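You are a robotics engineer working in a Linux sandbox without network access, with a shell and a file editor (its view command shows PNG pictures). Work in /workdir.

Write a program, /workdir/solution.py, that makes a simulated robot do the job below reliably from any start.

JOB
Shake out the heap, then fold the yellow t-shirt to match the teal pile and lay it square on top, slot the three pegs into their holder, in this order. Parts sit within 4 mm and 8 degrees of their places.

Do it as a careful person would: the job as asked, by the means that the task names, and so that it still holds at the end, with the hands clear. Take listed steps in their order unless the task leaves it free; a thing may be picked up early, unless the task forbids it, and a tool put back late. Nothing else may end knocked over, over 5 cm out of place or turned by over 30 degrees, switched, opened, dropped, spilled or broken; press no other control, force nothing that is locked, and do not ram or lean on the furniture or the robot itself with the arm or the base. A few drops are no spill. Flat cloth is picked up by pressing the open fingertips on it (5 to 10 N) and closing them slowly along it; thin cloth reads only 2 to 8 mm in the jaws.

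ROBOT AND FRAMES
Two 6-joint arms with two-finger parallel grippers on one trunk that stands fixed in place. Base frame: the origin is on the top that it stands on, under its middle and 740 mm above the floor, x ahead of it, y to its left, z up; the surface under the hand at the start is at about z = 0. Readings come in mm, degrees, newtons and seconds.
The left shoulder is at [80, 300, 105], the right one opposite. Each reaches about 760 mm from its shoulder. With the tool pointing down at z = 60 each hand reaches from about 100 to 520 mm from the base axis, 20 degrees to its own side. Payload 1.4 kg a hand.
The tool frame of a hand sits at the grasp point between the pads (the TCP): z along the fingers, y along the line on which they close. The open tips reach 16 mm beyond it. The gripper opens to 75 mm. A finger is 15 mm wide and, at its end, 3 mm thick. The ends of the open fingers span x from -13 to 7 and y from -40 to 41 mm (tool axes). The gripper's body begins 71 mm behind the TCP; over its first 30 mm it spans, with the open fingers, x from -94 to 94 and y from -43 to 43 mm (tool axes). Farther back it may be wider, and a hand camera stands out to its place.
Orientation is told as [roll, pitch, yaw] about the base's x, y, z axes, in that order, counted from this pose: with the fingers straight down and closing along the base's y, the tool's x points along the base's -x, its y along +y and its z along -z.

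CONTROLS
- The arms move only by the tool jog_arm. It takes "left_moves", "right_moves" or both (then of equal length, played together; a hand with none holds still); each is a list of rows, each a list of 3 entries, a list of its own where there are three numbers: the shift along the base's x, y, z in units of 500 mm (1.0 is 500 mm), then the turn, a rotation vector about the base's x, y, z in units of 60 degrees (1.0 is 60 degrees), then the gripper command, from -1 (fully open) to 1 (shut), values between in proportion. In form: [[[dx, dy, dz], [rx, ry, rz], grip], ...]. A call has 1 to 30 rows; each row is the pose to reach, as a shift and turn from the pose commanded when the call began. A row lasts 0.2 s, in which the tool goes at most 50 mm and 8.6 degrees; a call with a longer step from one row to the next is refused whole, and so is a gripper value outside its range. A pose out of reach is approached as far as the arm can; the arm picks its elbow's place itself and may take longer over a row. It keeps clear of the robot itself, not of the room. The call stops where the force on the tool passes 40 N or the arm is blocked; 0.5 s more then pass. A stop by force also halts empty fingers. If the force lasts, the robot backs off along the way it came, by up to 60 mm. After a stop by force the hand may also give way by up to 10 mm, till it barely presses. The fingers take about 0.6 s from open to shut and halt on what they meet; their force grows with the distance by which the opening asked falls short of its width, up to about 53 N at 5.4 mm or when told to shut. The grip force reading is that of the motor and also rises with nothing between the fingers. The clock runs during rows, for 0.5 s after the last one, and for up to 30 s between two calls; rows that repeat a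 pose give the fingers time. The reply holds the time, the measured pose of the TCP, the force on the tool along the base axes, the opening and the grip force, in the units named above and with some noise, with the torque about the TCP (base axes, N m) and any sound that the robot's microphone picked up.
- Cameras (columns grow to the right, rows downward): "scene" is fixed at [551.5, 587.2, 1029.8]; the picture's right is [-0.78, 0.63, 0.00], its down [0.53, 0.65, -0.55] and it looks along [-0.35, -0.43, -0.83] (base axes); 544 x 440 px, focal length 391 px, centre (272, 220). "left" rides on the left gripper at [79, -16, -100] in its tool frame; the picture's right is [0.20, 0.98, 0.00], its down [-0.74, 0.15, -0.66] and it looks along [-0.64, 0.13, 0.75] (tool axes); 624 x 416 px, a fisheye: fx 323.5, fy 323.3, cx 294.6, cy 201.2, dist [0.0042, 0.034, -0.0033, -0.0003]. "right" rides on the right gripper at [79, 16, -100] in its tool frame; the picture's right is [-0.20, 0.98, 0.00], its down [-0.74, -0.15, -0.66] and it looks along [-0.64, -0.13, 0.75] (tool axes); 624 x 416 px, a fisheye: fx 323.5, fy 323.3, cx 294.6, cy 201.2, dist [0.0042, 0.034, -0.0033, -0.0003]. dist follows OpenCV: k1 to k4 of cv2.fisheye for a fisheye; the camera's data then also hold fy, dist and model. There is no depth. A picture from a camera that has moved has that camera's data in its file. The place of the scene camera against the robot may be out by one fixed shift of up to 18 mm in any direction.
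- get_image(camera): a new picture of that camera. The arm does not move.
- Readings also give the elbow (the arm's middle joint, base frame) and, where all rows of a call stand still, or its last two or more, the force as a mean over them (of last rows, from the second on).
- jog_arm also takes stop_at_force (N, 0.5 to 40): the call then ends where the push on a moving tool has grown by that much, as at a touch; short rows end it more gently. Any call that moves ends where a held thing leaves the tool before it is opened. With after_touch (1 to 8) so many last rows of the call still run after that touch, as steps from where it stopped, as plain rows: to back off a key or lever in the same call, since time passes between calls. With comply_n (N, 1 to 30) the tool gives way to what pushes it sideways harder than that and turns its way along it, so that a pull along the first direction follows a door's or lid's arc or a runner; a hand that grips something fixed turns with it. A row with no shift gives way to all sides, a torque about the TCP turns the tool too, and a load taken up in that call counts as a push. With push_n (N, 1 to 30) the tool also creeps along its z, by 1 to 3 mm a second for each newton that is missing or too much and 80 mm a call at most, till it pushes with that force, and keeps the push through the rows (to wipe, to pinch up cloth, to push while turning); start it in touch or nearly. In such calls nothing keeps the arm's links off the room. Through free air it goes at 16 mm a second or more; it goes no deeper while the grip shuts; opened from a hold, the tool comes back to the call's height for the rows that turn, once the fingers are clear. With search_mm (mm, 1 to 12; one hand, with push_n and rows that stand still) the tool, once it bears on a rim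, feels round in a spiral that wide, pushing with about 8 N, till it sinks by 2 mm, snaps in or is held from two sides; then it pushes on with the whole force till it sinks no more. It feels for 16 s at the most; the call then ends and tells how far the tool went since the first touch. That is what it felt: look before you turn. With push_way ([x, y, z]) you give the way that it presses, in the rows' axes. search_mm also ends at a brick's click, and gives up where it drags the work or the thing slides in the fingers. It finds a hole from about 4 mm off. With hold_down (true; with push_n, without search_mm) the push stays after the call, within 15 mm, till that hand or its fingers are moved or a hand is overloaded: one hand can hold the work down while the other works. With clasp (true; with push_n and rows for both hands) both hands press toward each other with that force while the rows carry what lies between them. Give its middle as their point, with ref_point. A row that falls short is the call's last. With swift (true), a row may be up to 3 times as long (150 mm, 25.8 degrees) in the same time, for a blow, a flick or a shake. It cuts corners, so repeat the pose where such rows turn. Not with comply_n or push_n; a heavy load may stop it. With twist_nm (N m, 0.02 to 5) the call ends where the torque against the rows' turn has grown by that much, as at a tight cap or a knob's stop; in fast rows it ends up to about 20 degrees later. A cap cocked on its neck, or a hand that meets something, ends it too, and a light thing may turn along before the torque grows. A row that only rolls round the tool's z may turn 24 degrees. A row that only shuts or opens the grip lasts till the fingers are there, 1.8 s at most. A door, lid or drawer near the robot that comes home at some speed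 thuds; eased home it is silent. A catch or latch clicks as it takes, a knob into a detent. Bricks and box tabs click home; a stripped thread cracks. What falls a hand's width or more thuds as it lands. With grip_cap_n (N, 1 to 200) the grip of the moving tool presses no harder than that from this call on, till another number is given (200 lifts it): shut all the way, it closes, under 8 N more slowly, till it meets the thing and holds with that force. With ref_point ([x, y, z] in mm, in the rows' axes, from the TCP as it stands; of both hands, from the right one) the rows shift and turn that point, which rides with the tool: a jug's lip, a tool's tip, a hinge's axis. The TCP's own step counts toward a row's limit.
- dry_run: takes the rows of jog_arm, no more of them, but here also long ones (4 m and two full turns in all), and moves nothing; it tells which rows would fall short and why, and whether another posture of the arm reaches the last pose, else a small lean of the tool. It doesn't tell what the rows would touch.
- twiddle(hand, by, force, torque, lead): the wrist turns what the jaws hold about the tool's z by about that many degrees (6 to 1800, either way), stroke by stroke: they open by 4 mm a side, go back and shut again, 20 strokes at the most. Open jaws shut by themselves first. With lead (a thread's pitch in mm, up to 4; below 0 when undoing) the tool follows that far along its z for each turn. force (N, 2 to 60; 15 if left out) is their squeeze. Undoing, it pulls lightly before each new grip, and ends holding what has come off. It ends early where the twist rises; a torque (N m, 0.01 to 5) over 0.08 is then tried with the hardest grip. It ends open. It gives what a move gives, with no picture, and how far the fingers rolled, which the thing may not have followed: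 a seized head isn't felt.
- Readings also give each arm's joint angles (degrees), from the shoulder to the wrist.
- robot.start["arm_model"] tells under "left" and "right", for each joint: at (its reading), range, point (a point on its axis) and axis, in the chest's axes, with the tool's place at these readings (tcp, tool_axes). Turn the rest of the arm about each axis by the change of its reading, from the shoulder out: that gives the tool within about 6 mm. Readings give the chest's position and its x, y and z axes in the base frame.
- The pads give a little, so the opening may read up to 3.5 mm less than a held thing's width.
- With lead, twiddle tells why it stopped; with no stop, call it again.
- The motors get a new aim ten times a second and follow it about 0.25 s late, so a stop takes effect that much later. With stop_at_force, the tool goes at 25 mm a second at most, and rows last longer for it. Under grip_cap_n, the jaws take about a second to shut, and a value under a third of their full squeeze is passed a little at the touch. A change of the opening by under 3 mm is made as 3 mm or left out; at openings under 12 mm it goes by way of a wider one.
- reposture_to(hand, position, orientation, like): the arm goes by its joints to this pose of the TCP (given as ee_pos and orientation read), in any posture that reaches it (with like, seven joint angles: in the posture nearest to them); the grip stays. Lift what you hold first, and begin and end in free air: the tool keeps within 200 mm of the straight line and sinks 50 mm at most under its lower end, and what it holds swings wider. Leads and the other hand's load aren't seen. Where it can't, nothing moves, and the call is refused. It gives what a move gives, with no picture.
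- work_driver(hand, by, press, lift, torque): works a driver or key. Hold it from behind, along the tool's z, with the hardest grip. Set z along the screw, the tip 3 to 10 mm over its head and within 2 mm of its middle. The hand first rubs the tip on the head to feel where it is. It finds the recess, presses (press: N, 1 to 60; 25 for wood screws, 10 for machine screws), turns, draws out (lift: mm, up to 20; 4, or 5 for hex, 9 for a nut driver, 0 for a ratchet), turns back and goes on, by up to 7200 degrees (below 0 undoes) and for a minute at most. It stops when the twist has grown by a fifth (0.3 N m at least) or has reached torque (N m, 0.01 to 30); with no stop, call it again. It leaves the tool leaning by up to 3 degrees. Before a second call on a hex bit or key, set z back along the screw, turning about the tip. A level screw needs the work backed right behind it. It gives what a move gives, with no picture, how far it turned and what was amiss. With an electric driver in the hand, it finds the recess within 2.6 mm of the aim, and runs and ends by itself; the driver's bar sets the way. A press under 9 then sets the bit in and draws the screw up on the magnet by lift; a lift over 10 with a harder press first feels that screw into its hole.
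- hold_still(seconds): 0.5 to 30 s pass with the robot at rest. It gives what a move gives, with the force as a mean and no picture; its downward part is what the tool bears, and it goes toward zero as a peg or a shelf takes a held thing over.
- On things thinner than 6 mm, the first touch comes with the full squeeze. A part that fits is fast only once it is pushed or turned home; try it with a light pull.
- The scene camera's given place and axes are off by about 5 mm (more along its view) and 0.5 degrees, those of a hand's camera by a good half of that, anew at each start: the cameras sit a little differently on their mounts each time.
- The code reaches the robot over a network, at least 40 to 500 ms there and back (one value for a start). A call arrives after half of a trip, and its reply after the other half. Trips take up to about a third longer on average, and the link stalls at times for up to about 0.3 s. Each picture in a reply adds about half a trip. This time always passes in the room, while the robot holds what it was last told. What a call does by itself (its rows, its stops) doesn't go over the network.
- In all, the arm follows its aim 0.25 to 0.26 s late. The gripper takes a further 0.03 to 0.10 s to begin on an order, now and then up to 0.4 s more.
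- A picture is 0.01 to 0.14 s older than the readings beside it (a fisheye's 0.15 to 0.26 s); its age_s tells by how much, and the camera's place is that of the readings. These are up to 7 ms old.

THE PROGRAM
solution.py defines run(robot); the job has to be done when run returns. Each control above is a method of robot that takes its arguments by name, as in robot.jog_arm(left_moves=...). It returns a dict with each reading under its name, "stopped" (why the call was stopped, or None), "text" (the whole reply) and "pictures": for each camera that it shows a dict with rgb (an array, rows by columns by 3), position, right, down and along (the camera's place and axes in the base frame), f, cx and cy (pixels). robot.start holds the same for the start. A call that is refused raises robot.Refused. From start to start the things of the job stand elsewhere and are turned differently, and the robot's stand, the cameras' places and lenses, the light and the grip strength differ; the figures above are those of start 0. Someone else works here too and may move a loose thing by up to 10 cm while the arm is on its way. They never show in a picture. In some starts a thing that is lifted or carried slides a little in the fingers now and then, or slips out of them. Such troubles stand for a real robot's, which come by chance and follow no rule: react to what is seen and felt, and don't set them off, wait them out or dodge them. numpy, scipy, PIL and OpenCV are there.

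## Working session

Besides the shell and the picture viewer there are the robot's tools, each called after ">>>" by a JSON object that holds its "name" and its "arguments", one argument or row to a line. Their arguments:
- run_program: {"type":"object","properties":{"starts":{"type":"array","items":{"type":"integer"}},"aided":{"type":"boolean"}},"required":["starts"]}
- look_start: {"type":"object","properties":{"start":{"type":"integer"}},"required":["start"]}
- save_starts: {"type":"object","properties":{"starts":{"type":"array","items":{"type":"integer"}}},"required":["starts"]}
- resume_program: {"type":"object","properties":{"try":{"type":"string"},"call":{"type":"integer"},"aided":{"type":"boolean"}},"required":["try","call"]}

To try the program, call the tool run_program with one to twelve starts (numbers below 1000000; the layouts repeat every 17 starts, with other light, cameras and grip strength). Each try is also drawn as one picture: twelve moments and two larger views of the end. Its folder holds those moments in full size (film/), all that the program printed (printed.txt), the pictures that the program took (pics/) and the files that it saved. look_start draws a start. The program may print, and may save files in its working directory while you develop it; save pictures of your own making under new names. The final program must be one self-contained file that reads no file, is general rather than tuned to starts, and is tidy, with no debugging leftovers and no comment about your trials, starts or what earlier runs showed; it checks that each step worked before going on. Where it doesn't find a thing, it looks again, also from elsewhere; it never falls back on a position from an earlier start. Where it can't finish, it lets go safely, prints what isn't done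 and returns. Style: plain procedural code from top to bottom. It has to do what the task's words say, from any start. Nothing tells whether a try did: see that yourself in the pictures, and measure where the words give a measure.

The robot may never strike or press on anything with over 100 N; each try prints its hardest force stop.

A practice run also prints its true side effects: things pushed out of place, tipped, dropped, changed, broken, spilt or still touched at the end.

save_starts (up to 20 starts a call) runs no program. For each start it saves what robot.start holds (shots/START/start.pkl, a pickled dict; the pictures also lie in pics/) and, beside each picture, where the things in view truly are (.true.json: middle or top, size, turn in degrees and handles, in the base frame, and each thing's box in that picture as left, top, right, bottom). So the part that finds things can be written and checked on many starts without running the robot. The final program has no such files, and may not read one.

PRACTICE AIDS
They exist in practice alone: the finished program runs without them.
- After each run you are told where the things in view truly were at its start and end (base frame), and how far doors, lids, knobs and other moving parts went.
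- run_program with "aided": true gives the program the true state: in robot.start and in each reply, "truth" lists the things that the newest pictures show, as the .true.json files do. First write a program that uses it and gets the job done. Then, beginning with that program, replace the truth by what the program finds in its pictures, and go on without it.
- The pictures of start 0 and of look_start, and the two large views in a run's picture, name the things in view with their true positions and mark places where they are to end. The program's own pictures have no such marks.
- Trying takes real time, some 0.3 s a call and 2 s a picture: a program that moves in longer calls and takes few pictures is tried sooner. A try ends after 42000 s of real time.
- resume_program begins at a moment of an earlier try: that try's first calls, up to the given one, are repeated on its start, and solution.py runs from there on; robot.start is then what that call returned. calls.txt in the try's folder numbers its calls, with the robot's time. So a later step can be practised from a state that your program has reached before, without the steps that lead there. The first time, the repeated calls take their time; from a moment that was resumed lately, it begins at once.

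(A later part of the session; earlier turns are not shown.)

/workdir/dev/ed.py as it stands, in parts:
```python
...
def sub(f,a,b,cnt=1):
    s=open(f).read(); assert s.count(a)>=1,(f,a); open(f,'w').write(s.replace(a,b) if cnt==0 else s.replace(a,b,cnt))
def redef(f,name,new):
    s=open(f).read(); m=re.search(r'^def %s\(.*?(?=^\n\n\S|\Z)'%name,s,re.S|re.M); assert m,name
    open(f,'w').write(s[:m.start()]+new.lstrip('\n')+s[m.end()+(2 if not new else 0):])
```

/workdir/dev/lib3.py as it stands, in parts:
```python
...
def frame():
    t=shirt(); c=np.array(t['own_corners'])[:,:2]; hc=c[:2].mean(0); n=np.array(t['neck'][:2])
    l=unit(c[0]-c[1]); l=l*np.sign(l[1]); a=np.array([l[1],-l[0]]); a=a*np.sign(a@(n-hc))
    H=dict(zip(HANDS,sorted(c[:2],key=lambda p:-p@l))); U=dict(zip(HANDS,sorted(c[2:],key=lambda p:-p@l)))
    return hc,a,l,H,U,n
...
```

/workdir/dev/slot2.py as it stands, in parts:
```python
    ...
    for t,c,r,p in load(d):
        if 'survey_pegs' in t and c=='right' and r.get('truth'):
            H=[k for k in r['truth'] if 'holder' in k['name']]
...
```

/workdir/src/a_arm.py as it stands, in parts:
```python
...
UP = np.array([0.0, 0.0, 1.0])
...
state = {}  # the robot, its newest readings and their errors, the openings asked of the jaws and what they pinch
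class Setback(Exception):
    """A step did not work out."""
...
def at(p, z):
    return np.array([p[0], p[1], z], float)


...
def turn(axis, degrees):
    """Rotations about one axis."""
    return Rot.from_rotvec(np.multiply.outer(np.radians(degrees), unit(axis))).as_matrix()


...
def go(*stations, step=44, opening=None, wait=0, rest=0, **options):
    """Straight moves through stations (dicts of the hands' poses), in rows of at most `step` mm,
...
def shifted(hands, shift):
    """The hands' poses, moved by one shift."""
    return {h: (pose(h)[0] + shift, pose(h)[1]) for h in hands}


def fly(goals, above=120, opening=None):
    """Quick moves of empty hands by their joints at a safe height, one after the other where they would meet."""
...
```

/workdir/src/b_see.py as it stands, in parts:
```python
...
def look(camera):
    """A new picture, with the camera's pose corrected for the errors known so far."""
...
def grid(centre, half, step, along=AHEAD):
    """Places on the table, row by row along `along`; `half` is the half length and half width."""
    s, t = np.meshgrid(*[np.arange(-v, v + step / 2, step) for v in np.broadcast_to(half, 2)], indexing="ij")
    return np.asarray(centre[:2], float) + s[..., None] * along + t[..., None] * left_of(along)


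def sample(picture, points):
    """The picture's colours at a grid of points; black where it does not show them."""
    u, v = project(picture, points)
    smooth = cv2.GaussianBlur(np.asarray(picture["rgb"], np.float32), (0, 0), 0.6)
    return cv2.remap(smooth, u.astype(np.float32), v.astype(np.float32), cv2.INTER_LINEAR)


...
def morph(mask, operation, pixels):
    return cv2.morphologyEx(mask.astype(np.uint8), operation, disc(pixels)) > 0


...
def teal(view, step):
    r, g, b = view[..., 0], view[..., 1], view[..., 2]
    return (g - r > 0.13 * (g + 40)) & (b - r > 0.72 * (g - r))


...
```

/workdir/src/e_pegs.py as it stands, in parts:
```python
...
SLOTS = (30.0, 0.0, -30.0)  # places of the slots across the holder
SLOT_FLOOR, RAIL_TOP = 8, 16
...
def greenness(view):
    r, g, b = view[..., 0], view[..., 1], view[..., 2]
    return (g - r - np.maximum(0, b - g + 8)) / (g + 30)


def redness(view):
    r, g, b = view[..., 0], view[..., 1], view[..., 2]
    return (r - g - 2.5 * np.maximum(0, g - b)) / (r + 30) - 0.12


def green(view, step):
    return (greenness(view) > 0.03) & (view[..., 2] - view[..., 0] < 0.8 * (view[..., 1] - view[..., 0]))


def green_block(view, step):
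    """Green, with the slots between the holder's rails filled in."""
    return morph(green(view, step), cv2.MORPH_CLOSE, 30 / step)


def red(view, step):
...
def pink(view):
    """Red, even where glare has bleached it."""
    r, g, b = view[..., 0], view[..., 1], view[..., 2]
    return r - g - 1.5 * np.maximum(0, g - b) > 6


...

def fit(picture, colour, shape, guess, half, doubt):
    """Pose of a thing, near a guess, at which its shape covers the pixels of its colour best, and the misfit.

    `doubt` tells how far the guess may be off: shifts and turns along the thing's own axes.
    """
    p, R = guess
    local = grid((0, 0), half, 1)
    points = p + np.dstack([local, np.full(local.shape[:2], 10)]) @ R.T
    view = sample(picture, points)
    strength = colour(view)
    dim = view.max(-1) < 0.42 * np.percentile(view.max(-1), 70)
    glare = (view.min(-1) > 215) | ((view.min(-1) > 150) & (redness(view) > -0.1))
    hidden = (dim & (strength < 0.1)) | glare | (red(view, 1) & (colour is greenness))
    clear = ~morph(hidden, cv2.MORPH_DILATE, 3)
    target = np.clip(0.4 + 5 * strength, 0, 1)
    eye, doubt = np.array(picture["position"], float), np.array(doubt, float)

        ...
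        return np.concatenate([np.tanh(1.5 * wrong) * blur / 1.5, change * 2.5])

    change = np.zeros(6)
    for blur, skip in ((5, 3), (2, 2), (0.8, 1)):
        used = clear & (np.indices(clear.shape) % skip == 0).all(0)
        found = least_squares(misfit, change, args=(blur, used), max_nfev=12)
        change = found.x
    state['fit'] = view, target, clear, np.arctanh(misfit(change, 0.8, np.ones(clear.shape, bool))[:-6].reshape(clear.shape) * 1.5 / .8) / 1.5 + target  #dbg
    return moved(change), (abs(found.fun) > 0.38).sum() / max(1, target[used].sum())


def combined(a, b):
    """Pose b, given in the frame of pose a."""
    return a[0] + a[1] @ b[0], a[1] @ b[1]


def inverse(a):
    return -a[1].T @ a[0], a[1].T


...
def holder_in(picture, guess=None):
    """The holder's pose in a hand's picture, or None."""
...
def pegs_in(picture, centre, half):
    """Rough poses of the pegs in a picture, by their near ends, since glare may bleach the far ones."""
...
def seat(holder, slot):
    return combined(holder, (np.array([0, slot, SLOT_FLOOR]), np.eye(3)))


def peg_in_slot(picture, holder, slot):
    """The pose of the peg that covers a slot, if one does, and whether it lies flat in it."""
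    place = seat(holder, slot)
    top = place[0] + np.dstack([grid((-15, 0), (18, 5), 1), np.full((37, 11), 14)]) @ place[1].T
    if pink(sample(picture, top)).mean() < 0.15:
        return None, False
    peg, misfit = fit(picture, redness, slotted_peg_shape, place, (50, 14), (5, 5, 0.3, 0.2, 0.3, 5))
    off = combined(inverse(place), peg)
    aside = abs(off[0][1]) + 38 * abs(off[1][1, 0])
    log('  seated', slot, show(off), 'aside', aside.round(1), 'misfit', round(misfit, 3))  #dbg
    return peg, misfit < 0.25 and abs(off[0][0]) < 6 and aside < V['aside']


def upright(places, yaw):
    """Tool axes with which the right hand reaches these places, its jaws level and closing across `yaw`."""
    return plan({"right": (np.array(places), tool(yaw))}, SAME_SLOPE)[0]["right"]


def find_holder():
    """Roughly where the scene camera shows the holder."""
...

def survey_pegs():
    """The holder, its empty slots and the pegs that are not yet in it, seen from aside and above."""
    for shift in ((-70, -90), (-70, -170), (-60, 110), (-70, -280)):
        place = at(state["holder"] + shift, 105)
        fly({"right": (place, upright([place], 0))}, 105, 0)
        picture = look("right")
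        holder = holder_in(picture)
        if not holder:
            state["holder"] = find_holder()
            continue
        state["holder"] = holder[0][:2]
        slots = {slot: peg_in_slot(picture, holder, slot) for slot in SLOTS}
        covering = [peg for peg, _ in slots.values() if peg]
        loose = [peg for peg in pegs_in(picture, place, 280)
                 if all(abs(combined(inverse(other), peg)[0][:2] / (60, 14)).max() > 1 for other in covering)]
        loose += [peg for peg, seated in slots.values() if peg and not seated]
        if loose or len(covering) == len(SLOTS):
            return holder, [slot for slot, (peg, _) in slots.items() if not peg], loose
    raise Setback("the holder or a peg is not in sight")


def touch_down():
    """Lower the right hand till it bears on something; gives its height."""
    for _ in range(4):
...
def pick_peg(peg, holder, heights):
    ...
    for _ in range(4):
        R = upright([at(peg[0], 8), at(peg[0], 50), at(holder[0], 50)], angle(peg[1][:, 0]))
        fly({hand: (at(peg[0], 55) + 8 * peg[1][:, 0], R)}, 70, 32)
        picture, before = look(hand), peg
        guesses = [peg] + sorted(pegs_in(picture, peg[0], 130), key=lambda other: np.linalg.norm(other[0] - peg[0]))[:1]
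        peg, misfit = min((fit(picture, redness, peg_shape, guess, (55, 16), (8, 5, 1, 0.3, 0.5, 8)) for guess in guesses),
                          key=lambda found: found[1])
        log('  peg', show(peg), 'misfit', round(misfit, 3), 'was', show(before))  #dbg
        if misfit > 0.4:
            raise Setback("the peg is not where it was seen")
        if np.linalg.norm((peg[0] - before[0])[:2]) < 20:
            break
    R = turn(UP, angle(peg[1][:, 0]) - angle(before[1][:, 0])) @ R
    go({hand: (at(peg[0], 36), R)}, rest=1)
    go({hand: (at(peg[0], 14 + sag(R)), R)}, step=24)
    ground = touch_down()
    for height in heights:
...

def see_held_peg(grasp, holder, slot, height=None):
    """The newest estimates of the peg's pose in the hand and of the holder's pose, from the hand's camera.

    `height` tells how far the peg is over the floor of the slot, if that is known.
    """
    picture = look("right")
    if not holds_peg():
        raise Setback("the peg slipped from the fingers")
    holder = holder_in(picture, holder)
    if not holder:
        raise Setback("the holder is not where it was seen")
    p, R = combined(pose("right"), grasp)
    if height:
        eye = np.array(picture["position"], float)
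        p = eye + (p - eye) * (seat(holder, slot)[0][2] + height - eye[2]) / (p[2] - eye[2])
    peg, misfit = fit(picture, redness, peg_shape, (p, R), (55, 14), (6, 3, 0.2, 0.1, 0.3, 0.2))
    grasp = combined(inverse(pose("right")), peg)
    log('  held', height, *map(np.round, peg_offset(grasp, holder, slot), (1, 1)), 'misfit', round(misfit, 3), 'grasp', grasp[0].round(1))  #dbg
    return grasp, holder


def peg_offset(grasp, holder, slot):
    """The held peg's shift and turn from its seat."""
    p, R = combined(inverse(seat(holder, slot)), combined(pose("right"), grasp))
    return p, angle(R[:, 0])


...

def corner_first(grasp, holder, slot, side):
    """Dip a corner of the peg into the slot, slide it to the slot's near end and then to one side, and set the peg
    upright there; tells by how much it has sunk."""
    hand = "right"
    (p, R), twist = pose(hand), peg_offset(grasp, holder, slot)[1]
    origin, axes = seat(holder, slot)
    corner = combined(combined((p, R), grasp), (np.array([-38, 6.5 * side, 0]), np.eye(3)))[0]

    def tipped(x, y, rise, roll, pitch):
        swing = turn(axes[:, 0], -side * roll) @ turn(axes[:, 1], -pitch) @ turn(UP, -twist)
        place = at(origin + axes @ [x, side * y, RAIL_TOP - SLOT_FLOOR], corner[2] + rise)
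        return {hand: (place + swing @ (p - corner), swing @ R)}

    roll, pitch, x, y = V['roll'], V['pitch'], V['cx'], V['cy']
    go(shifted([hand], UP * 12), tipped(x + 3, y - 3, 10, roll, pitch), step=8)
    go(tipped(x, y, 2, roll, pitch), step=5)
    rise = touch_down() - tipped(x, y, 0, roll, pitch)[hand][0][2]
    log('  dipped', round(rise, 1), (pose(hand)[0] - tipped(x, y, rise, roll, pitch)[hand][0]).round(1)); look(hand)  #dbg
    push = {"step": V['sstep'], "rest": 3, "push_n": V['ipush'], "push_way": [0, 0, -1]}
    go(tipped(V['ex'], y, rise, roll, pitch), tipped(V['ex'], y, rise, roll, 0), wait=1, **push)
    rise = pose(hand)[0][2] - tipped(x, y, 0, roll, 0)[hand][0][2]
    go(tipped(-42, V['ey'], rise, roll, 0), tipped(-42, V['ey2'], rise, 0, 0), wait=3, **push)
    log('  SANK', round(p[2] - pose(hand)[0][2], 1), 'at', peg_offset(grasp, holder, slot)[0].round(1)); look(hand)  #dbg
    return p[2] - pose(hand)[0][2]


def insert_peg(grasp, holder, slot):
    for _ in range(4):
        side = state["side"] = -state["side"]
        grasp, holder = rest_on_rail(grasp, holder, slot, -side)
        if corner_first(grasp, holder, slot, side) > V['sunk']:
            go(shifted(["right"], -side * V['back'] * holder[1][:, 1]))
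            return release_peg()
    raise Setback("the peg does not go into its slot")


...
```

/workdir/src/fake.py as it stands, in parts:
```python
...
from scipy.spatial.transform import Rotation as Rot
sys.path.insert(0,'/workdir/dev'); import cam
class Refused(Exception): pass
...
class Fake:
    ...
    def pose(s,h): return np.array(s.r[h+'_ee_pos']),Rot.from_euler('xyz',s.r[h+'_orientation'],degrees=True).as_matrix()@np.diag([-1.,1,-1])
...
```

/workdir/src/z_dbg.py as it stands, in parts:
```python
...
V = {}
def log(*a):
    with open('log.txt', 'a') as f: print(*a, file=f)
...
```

View /tmp/m.png

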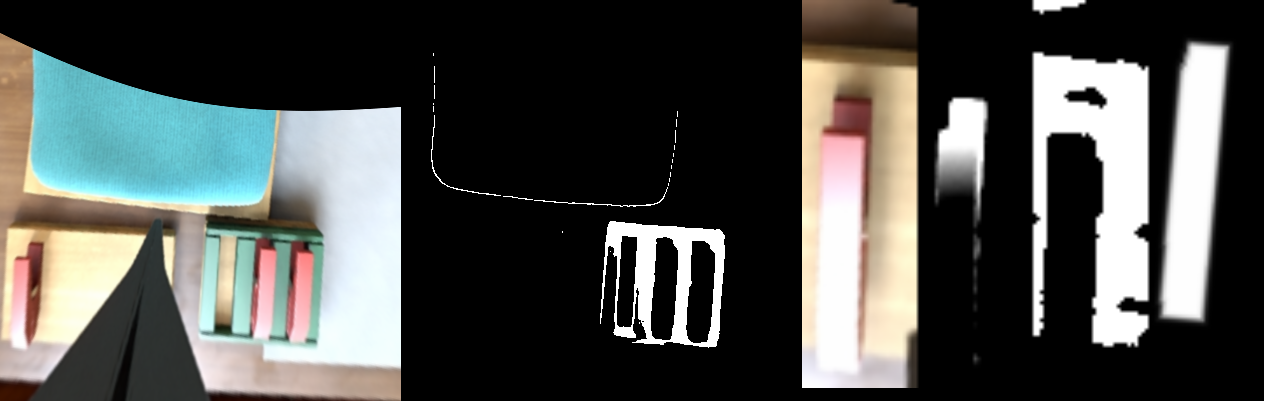

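```bash
cd /workdir; cp -r src old/src_025; cat dev/ed.py; cat > /tmp/e.py <<'E'
import sys; sys.path.insert(0,'/workdir/dev')
from ed import *
redef(P,'green_block','''def green_block(view, step):
    """Green, without the fringe of the teal pile, and with the slots between the holder's rails filled in."""
    pile = morph(morph(teal(view, step), cv2.MORPH_OPEN, 40 / step), cv2.MORPH_DILATE, 14 / step)
    return morph(green(view, step) & ~pile, cv2.MORPH_CLOSE, 30 / step)
''')
sub(P,'''def fit(picture, colour, shape, guess, half, doubt):''','''def placed(frame, places, z):
    """Points for a grid of places at one height in the frame of a pose."""
    return frame[0] + np.dstack([places, np.full(places.shape[:2], z)]) @ frame[1].T


def fit(picture, colour, shape, guess, half, doubt):''')
sub(P,'''    local = grid((0, 0), half, 1)
    points = p + np.dstack([local, np.full(local.shape[:2], 10)]) @ R.T
''','''    points = placed(guess, grid((0, 0), half, 1), 10)
''')
sub(P,"max(1, target[used].sum())","max(1200, target[used].sum())")
sub(P,'''    top = place[0] + np.dstack([grid((-15, 0), (18, 5), 1), np.full((37, 11), 14)]) @ place[1].T
    if pink(sample(picture, top)).mean() < 0.15:''','''    if pink(sample(picture, placed(place, grid((-15, 0), (18, 5), 1), 14))).mean() < 0.15:''')
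sub(P,"if misfit > 0.4:","if misfit > 0.5:")
redef(P,'survey_pegs','''def survey_pegs():
    """The holder, its empty slots and the pegs that are not yet in it, seen from aside and above."""
    holder, loose = None, []
    for shift in ((-70, -90), (-70, -170), (-60, 110), (-70, -280), (-150, -60), (-70, -20)):
        place = at(state["holder"] + shift, 105)
        fly({"right": (place, upright([place], 0))}, 105, 0)
        picture = look("right")
        seen = holder_in(picture)
        if seen:
            holder, state["holder"] = seen, seen[0][:2]
            slots = {slot: peg_in_slot(picture, holder, slot) for slot in SLOTS}
            covering = [peg for peg, _ in slots.values() if peg]
            loose = [peg for peg, seated in slots.values() if peg and not seated]
        elif not holder:
            state["holder"] = find_holder()
            continue
        margin = (60, 14) if seen else (70, 45)
        loose += [peg for peg in pegs_in(picture, place, 280)
                  if all(abs(combined(inverse(other), peg)[0][:2] / margin).max() > 1 for other in covering)]
        if loose or len(covering) == len(SLOTS):
            return holder, [slot for slot, (peg, _) in slots.items() if not peg], loose
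    raise Setback("the holder or a peg is not in sight")
''')
sub(P,'''    grasp = combined(inverse(pose("right")), peg)
    log('  held',''','''    grasp = combined(inverse(pose("right")), peg)
    if height:
        x, y = combined(inverse(holder), peg)[0][:2]
        log('  gap', round(x, 1), end_gap(picture, holder, y) - 9.3)  #dbg
        holder = combined(holder, (np.array([np.clip(x + 9.3 - end_gap(picture, holder, y), -3, 10), 0, 0]), np.eye(3)))
    log('  held',''')
sub(P,'''def see_held_peg(''','''def end_gap(picture, holder, y):
    """How far behind the holder's near edge a peg begins that rests on the rails at y."""
    peg = redness(sample(picture, placed(holder, grid((-27, y), (25, 3), 0.25), RAIL_TOP)))
    wall = greenness(sample(picture, placed(holder, grid((-27, y), (25, 8), 0.25), SLOT_FLOOR)))
    return (np.argmax(peg.mean(1) > 0) - np.argmax(wall.mean(1) > 0)) / 4


def see_held_peg(''')
redef(P,'corner_first','''def corner_first(grasp, holder, slot, side):
    """Dip a near corner of the peg into the slot, slide it to the slot's side and set the peg upright there;
    tells whether it has sunk to the floor."""
    hand = "right"
    (p, R), twist = pose(hand), peg_offset(grasp, holder, slot)[1]
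    origin, axes = seat(holder, slot)
    corner = combined(combined((p, R), grasp), (np.array([-38, 6.5 * side, 0]), np.eye(3)))[0]

    def tipped(x, y, rise, roll, pitch):
        swing = turn(axes[:, 0], -side * roll) @ turn(axes[:, 1], -pitch) @ turn(UP, -twist)
        place = at(origin + axes @ [x - 38, side * y, RAIL_TOP - SLOT_FLOOR], corner[2] + rise)
        return {hand: (place + swing @ (p - corner), swing @ R)}

    roll, pitch, x, y = V['roll'], V['pitch'], V['cx'], V['cy']
    go(shifted([hand], UP * 12), tipped(x + 3, y - 3, 10, roll, pitch), step=8)
    go(tipped(x, y, 2, roll, pitch), step=5)
    rise = touch_down() - tipped(x, y, 0, roll, pitch)[hand][0][2]
    log('  dipped', round(rise, 1), (pose(hand)[0] - tipped(x, y, rise, roll, pitch)[hand][0]).round(1)); look(hand)  #dbg
    push = {"step": V['sstep'], "rest": 3, "push_n": V['ipush'], "push_way": [0, 0, -1]}
    go(tipped(V['ex'], y, rise, roll, pitch), tipped(V['ex'], V['ey'], rise, roll, V['pitch2']),
       tipped(V['ex'], V['ey2'], rise, 0, 0), wait=1, **push)
    if 1.5 < p[2] - pose(hand)[0][2] < V['sunk']:
        log('  half sunk', round(p[2] - pose(hand)[0][2], 1), 'at', peg_offset(grasp, holder, slot)[0].round(1)); look(hand)  #dbg
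        go(shifted([hand], -7 * np.sign(peg_offset(grasp, holder, slot)[0][0] + 1) * axes[:, 0]), **push)
    log('  SANK', round(p[2] - pose(hand)[0][2], 1), 'at', peg_offset(grasp, holder, slot)[0].round(1)); look(hand)  #dbg
    return p[2] - pose(hand)[0][2] > V['sunk']
''')
sub(P,"if corner_first(grasp, holder, slot, side) > V['sunk']:","if corner_first(grasp, holder, slot, side):")
E
python /tmp/e.py; cat src/fake.py
```

```text
import re
A,B,C,D,P=['/workdir/src/%s.py'%n for n in ('a_arm','b_see','c_cloth','d_shirt','e_pegs')]
def sub(f,a,b,cnt=1):
    s=open(f).read(); assert s.count(a)>=1,(f,a); open(f,'w').write(s.replace(a,b) if cnt==0 else s.replace(a,b,cnt))
def redef(f,name,new):
    s=open(f).read(); m=re.search(r'^def %s\(.*?(?=^\n\n\S|\Z)'%name,s,re.S|re.M); assert m,name
    open(f,'w').write(s[:m.start()]+new.lstrip('\n')+s[m.end()+(2 if not new else 0):])
import pickle, json, numpy as np, sys, os, cv2, time
from scipy.spatial.transform import Rotation as Rot
sys.path.insert(0,'/workdir/dev'); import cam
class Refused(Exception): pass
def sym(pts,x0,y0): return np.array([(x0+s,y0+t) for t,s in pts]+[(x0+s,y0-t) for t,s in pts[::-1]],float)
FLAT=[(160,0),(160,262),(205,258),(242,338),(135,395),(55,428),(0,410)]
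def rect(c,yaw,l,w):
    u=np.array([np.cos(np.radians(yaw)),np.sin(np.radians(yaw))]); v=np.array([-u[1],u[0]])
    return np.array([np.array(c[:2])+u*a*l/2+v*b*w/2 for a,b in((1,1),(1,-1),(-1,-1),(-1,1))])
class Fake:
    Refused=Refused
    def __init__(s,i,ns):
        s.ns=ns; s.start=pickle.load(open(f'/workdir/shots/{i}/start.pkl','rb'))
        s.T=s.start['truth']=json.load(open(f'/workdir/shots/{i}/pics/000_scene.true.json'))['things']
        s.r=dict(s.start); s.r['text']=''; s.bad=[]; s.stage='heap'; s.drag=np.zeros(2); s.hook(); s.shut=False; s.gap=[]
        t=[t for t in s.T if 'teal' in t['name']][0]; s.pile=np.array(t['centre'][:2]); s.yaw=t['yaw']-90
        s.mount={}
        for h in('left','right'):
            p,R=s.pose(h); c=s.start['pictures'][h]; s.mount[h]={k:R.T@(np.array(c[k])-(p if k=='position' else 0)) for k in('position','right','down','along')}
        dice=np.random.default_rng(i); s.err={k:u+dice.normal(size=len(u))*sd for k,(u,sd) in ns['ERRORS'].items()}
    def pose(s,h): return np.array(s.r[h+'_ee_pos']),Rot.from_euler('xyz',s.r[h+'_orientation'],degrees=True).as_matrix()@np.diag([-1.,1,-1])
    def shirt(s):
        V=s.ns['V']; sk=s.ns['state'].get('skew',0); y=8*sk; k=s.stage
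        if k=='heap': return np.array([t for t in s.T if 'yellow' in t['name']][0]['corners'])[:,:2]+s.drag,0,2
        if k=='s1': return sym([(158,0),(158,250),(200,240),(245,315)],240,y),0,2
        if k=='cross': return sym(FLAT,0,0)@np.array([[0,1],[-1,0]])+[310,24],0,2
        y=0; hx=V.get('hemx',160); P=sym(FLAT,0,0); T=lambda P: P@s.ns['turn'](s.ns['UP'],sk)[:2,:2].T+s.ns['lane'](0)
        if k=='flat':
            if not hasattr(s,'spread'): P[:,1]=np.clip(P[:,1],-205,205)
            return T(P),0,2
        sg=1 if V.get('order',['left'])[0]=='left' else -1; P[:,1]=y+sg*np.minimum(sg*(P[:,1]-y),94)
        if k=='f1': return T(P),0,3
        P[:,1]=np.clip(P[:,1],y-94,y+94)
        if k=='f2': return T(P),0,3
        if k=='half': return T(rect((80,0),0,220,178)),0,5
        return rect(s.pile,s.yaw,226,188),52,0
    def hook(s):
        import inspect
        def wrap(name,after):
            f=s.ns[name]
            def g(*a,**k):
                r=f(*a,**k); after([x.function for x in inspect.stack(0)]); return r
            s.ns[name]=g
        def lg(names):
            if 'take' in names or 'spread_sleeves' in names: s.spread=1; return
            if 'take_heap' in names: s.drag=s.drag+s.ns['pose'](list(s.ns['state']['grip'])[-1])[0][:2]-list(s.ns['state']['grip'].values())[-1]['p']
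            for n,k in dict(shake_and_lay='s1',lay_crosswise='cross',lay_in_lane='flat',fold_side='f2' if s.stage=='f1' else 'f1',fold_in_half='half',stack='on').items():
                if n in names: s.stage=k
        wrap('let_go',lg)
        s.ns['neckline']=lambda *a: (0 if s.stage!='s1' or s.ns['V']['A'] else 3,None)
    def jog_arm(s,swift=False,**kw):
        r=dict(s.r); n=0; TIP=s.ns['TIP']; tr={}
        for h in('left','right'):
            v=kw.get(h+'_moves'); p0,R0=s.pose(h); tr[h]=[(p0+R0@TIP,R0)]*30
            if not v: continue
            assert 1<=len(v)<=30 and n in(0,len(v)); n=len(v); pl,Rl=p0,R0
            for j,(d,w,g) in enumerate(v):
                p=p0+np.array(d)*500; R=Rot.from_rotvec(np.array(w)*60,degrees=True).as_matrix()@R0
                k=3 if swift else 1
                assert np.linalg.norm(p-pl)<=50*k and np.degrees(Rot.from_matrix(R@Rl.T).magnitude())<=8.6*k,(h,p,pl,np.degrees(Rot.from_matrix(R@Rl.T).magnitude()))
                q=s.ns['joints'](h,p+R@TIP,R)
                if (q<[-148,-88,24,-88,-88,-118]).any() or (q>[173,118,175,88,88,118]).any() or min(q[2]-127,q[2]+.35*q[3]-150)>0: s.bad.append((r['time_s'],h,p.round().tolist(),q.round().tolist()))
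                if h=='right' and kw.get('push_n') and g<0 and (s.stage in('half','on')) and 'push_board' in [x.function for x in __import__('inspect').stack(0)]:
                    d=(p[:2]-s.pile)[1]
                    if abs(d)<114: s.pile=s.pile+[0,d-np.sign(d)*114]
                pl,Rl=p,R; tr[h][j]=(p+R@TIP,R)
            r[h+'_ee_pos']=p.round(2).tolist(); r[h+'_orientation']=Rot.from_matrix(R@np.diag([-1.,1,-1])).as_euler('xyz',degrees=True).round(2).tolist()
            r[h+'_grip_width']=max(3.9,(1-g)*37.5)
        B=[s.ns['balls'](h,np.array([s.ns['joints'](h,*a) for a in tr[h][:n]])) for h in('left','right')]; RAD=s.ns['RADII']
        g=s.ns['gap'](*B).min(); pole=min((np.linalg.norm(b[...,:2],axis=-1)-RAD).min() for b in B); low=min((b[:,:-1,2]-RAD[:-1]).min() for b in B)
        if g<28 or pole<48 or low<2: s.gap.append((r['time_s'],round(g),round(pole),round(low)))
        shut=min(r['left_grip_width'],r['right_grip_width'])<4
        s.shut=shut
        r['time_s']=round(r['time_s']+n*.2+.7,1); s.r=r
        return r
    def get_image(s,camera):
        c={k:(np.array(v) if isinstance(v,list) else v) for k,v in s.start['pictures'][camera].items()}
        if camera!='scene':
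            p,R=s.pose(camera)
            for k,v in s.mount[camera].items(): c[k]=R@v+(p if k=='position' else 0)
        n=s.ns; read=dict(c); eye=np.array(c['position'],float); eff=np.eye(6)
        if camera!='scene': eff=np.vstack([n['twists'](camera,p+R@n['TIP'],R,eye),np.kron(np.eye(2),R.T)])
        tw=s.err[camera]@eff; c=dict(c,position=eye+tw[:3],**{k:n['turn_by'](tw[3:])@c[k] for k in('right','down','along')})
        im=np.zeros_like(c['rgb']); im[:]=(150,105,70); P,z,lay=s.shirt()
        def draw(P,z,col):
            Q=np.concatenate([np.linspace(a,b,30) for a,b in zip(P,np.roll(P,-1,0))])
            cv2.fillPoly(im,[np.clip(cam.project(c,np.c_[Q,np.full(len(Q),z)]),-2e3,2e3).astype(np.int32)],col)
        if z==0:
            for k in(2,6,12,18,24)[:lay]: draw(P,k,(235,190,60))
        for k in(8,20,30,40,50): draw(rect(s.pile,s.yaw,225,185),k,(70,160,165))
        t=[t for t in s.T if 'holder' in t['name']][0]; draw(rect(t['centre'],t['yaw'],94,100),16,(70,130,90))
        if z: draw(P,z+10,(235,190,60))
        c=dict(read,rgb=im); s.r=dict(s.r,time_s=round(s.r['time_s']+.4,1))
        return {'pictures':{camera:c},'truth':s.T}
    def report(s):
        n=s.ns; tool=n['tool']; out=[]
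        uses=[((490,220,3),tool(0)),((490,-20,12),tool(0,(10,-10))),((180,-140,3),tool(0)),((550,75,3),tool(-35,(20,-15))),((165,75,20),tool(-145,(15,-15))),((320,70,3),tool(0,(0,-35))),((345,-420,66),tool(10,(25,-70)))]
        for h in('left','right'):
            for p,R in uses:
                p=np.array(p,float)
                if h=='right':
                    M=np.diag([1,-1,1]); p=M@p; R=M@R@M
                    if p[1]>400: p,R=np.array([370,-560,66.]),tool(-90)
                out.append((s.err[h]-n['state']['errors'][h])[:7]@n['twists'](h,p,R,p)[:,:3])
        print('calibration errors',' '.join(str(o.round().astype(int)) for o in out)); s.out=np.array(out)
    def hold_still(s,seconds): return s.r
if __name__=='__main__':
    import warnings; warnings.simplefilter('ignore')
    os.makedirs('/tmp/fk',exist_ok=True); os.chdir('/tmp/fk'); os.system('rm -f *.jpg')
    for i in sys.argv[1:]:
        ns={}; exec(compile(open('/workdir/solution.py').read(),'/workdir/solution.py','exec'),ns); t=time.time()
        open('log.txt','w'); f=Fake(int(i),ns); ns['V']['A']=int(i)%17 in (0,2,3,5,6,7,9,10,11,14); ns['run'](f); f.report(); print('END',i,f.r['time_s'],'cpu %.0f'%(time.time()-t),'bad',list({b[0]:b for b in f.bad}.values())[:12],'gap',f.gap,flush=True); os.system('grep -E "SETBACK|STOP" log.txt|head -3')
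```

```bash
cd /workdir; cat dev/stk.py; python dev/stk.py /tmp/m.png runs/023_start*; grep -h "STACK\|packet" runs/023_start*/log.txt | cut -c1-150
```

```text
# stk.py out runs... : packet on table (hand), final (scene), final (hand), with the true pile outline
import sys; sys.path.insert(0,'/workdir/dev')
from sh2 import *
rows=[]
for d in sys.argv[2:]:
    L=load(d); row=[]
    T=[e for e in L if e[1]=='scene' and e[2].get('truth')]
    P=[k for e in L for k in (e[2].get('truth') or []) if 'teal' in k['name'] and k['centre'][2]>30]
    pile=P[-1]
    for pat,z in (('fold_in_half.sharpened',20),('see_stack_scene',66),('see_stack.sharpened',66)):
        E=[e for e in L if re.search(pat,e[0]+'_'+e[1])]
        if not E: continue
        t,c,r,p=E[-1]; y=[k for k in r['truth'] if 'yellow' in k['name']][0]
        ctr=np.array(y['centre'][:2] if z<30 else pile['centre'][:2],float); st=1.35
        im=tv(p,ctr,(165,165),st,z)
        px=lambda P:np.int32(np.round((165-(np.array(P)[...,:2]-ctr))/st))[...,::-1].copy()
        if z>30:
            u=ns['heading'](pile['yaw']-90); v=ns['left_of'](u)
            cv2.polylines(im,[px([ctr+u*a*114.5+v*b*94.5 for a,b in((1,1),(1,-1),(-1,-1),(-1,1))])],True,(255,0,0),1)
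        if c!='scene': cv2.polylines(im,[px(y['corners'])],True,(0,0,255),1)
        row.append(label(im,'%s #%d top %s'%(d.split('start')[-1],r['n'],y['top_z'])))
    rows.append(row)
rows=[sum(rows[i:i+2],[]) for i in range(0,len(rows),2)]
cv2.imwrite(sys.argv[1],tile(rows),[1,90])
  packet [224. -21.] -1.4 202.0 198.0 fill 0.93 neck (np.float32(0.5467266), array([168.71190593,   3.37140123]))
  STACK near/far -125.0 93.0 right/left -107.0 125.0 turn 1.0 217.0 232.0 fill 0.79 neck (np.float32(0.3108142), array([ 204.29168701, -514.6652832 ])
  packet [237.   3.] 3.4 220.0 216.0 fill 0.89 neck (np.float32(1.3536739), array([192.15509442,   2.64092289]))
  STACK near/far -112.0 114.0 right/left -128.0 110.0 turn 3.0 223.0 238.0 fill 0.85 neck (np.float32(1.6633677), array([ 245.69171143, -504.27087402]
  packet [250. -12.] -3.0 218.0 195.0 fill 0.88 neck (np.float32(1.451549), array([192.2921405 ,  -2.66051153]))
  STACK near/far -113.0 107.0 right/left -128.0 102.0 turn 7.0 216.0 229.0 fill 0.79 neck (np.float32(3.2303114), array([ 211.90627079, -474.22659457]
  packet [221.   9.] 0.7 218.0 210.0 fill 0.89 neck (np.float32(1.5152397), array([170.10103097,  29.68288229]))
  STACK near/far -124.0 95.0 right/left -142.0 95.0 turn -2.0 213.0 239.0 fill 0.82 neck (np.float32(1.4747957), array([ 226.95178423, -489.12727445])
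  packet [178. -22.] -1.9 255.0 209.0 fill 0.88 neck (np.float32(1.2825193), array([113.62332959,  -0.97851478]))
  STACK near/far -92.0 204.0 right/left -115.0 127.0 turn 2.0 293.0 243.0 fill 0.7 neck (np.float32(0.32524484), array([ 249.32442934, -478.44370464])
  packet [237.  14.] 1.3 213.0 200.0 fill 0.93 neck (np.float32(1.2020788), array([192.70995686,  13.02685044]))
  STACK near/far -113.0 107.0 right/left -115.0 103.0 turn 1.0 218.0 218.0 fill 0.86 neck (np.float32(2.1622217), array([ 222.19969031, -470.4232801 ]
  packet [250. -13.] 1.2 212.0 212.0 fill 0.88 neck (np.float32(1.5406122), array([205.67124006,  -8.87271457]))
  STACK near/far -121.0 109.0 right/left -135.0 117.0 turn -1.0 229.0 252.0 fill 0.76 neck (np.float32(1.6072878), array([ 207.82458496, -506.15692139
  packet [238. -22.] 1.7 187.0 195.0 fill 0.84 neck (np.float32(0.75365305), array([212.51876296,  13.51709488]))
  STACK near/far -129.0 87.0 right/left -117.0 113.0 turn 2.0 211.0 231.0 fill 0.83 neck (np.float32(0.2732177), array([ 255., -500.]))
  packet [245.  -7.] -3.5 209.0 200.0 fill 0.94 neck (np.float32(1.4565048), array([200.06649276,  13.02220759]))
  STACK near/far -120.0 92.0 right/left -127.0 100.0 turn -1.0 212.0 227.0 fill 0.84 neck (np.float32(1.652394), array([ 205.75448719, -440.93079261])
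  packet [252.  12.] 3.1 213.0 215.0 fill 0.9 neck (np.float32(1.2460375), array([203.82571287,  25.71636667]))
  STACK near/far -182.0 106.0 right/left -175.0 32.0 turn -18.0 289.0 188.0 fill 0.54 neck (np.float32(0.3582453), array([ 259.85433326, -511.39965476
```

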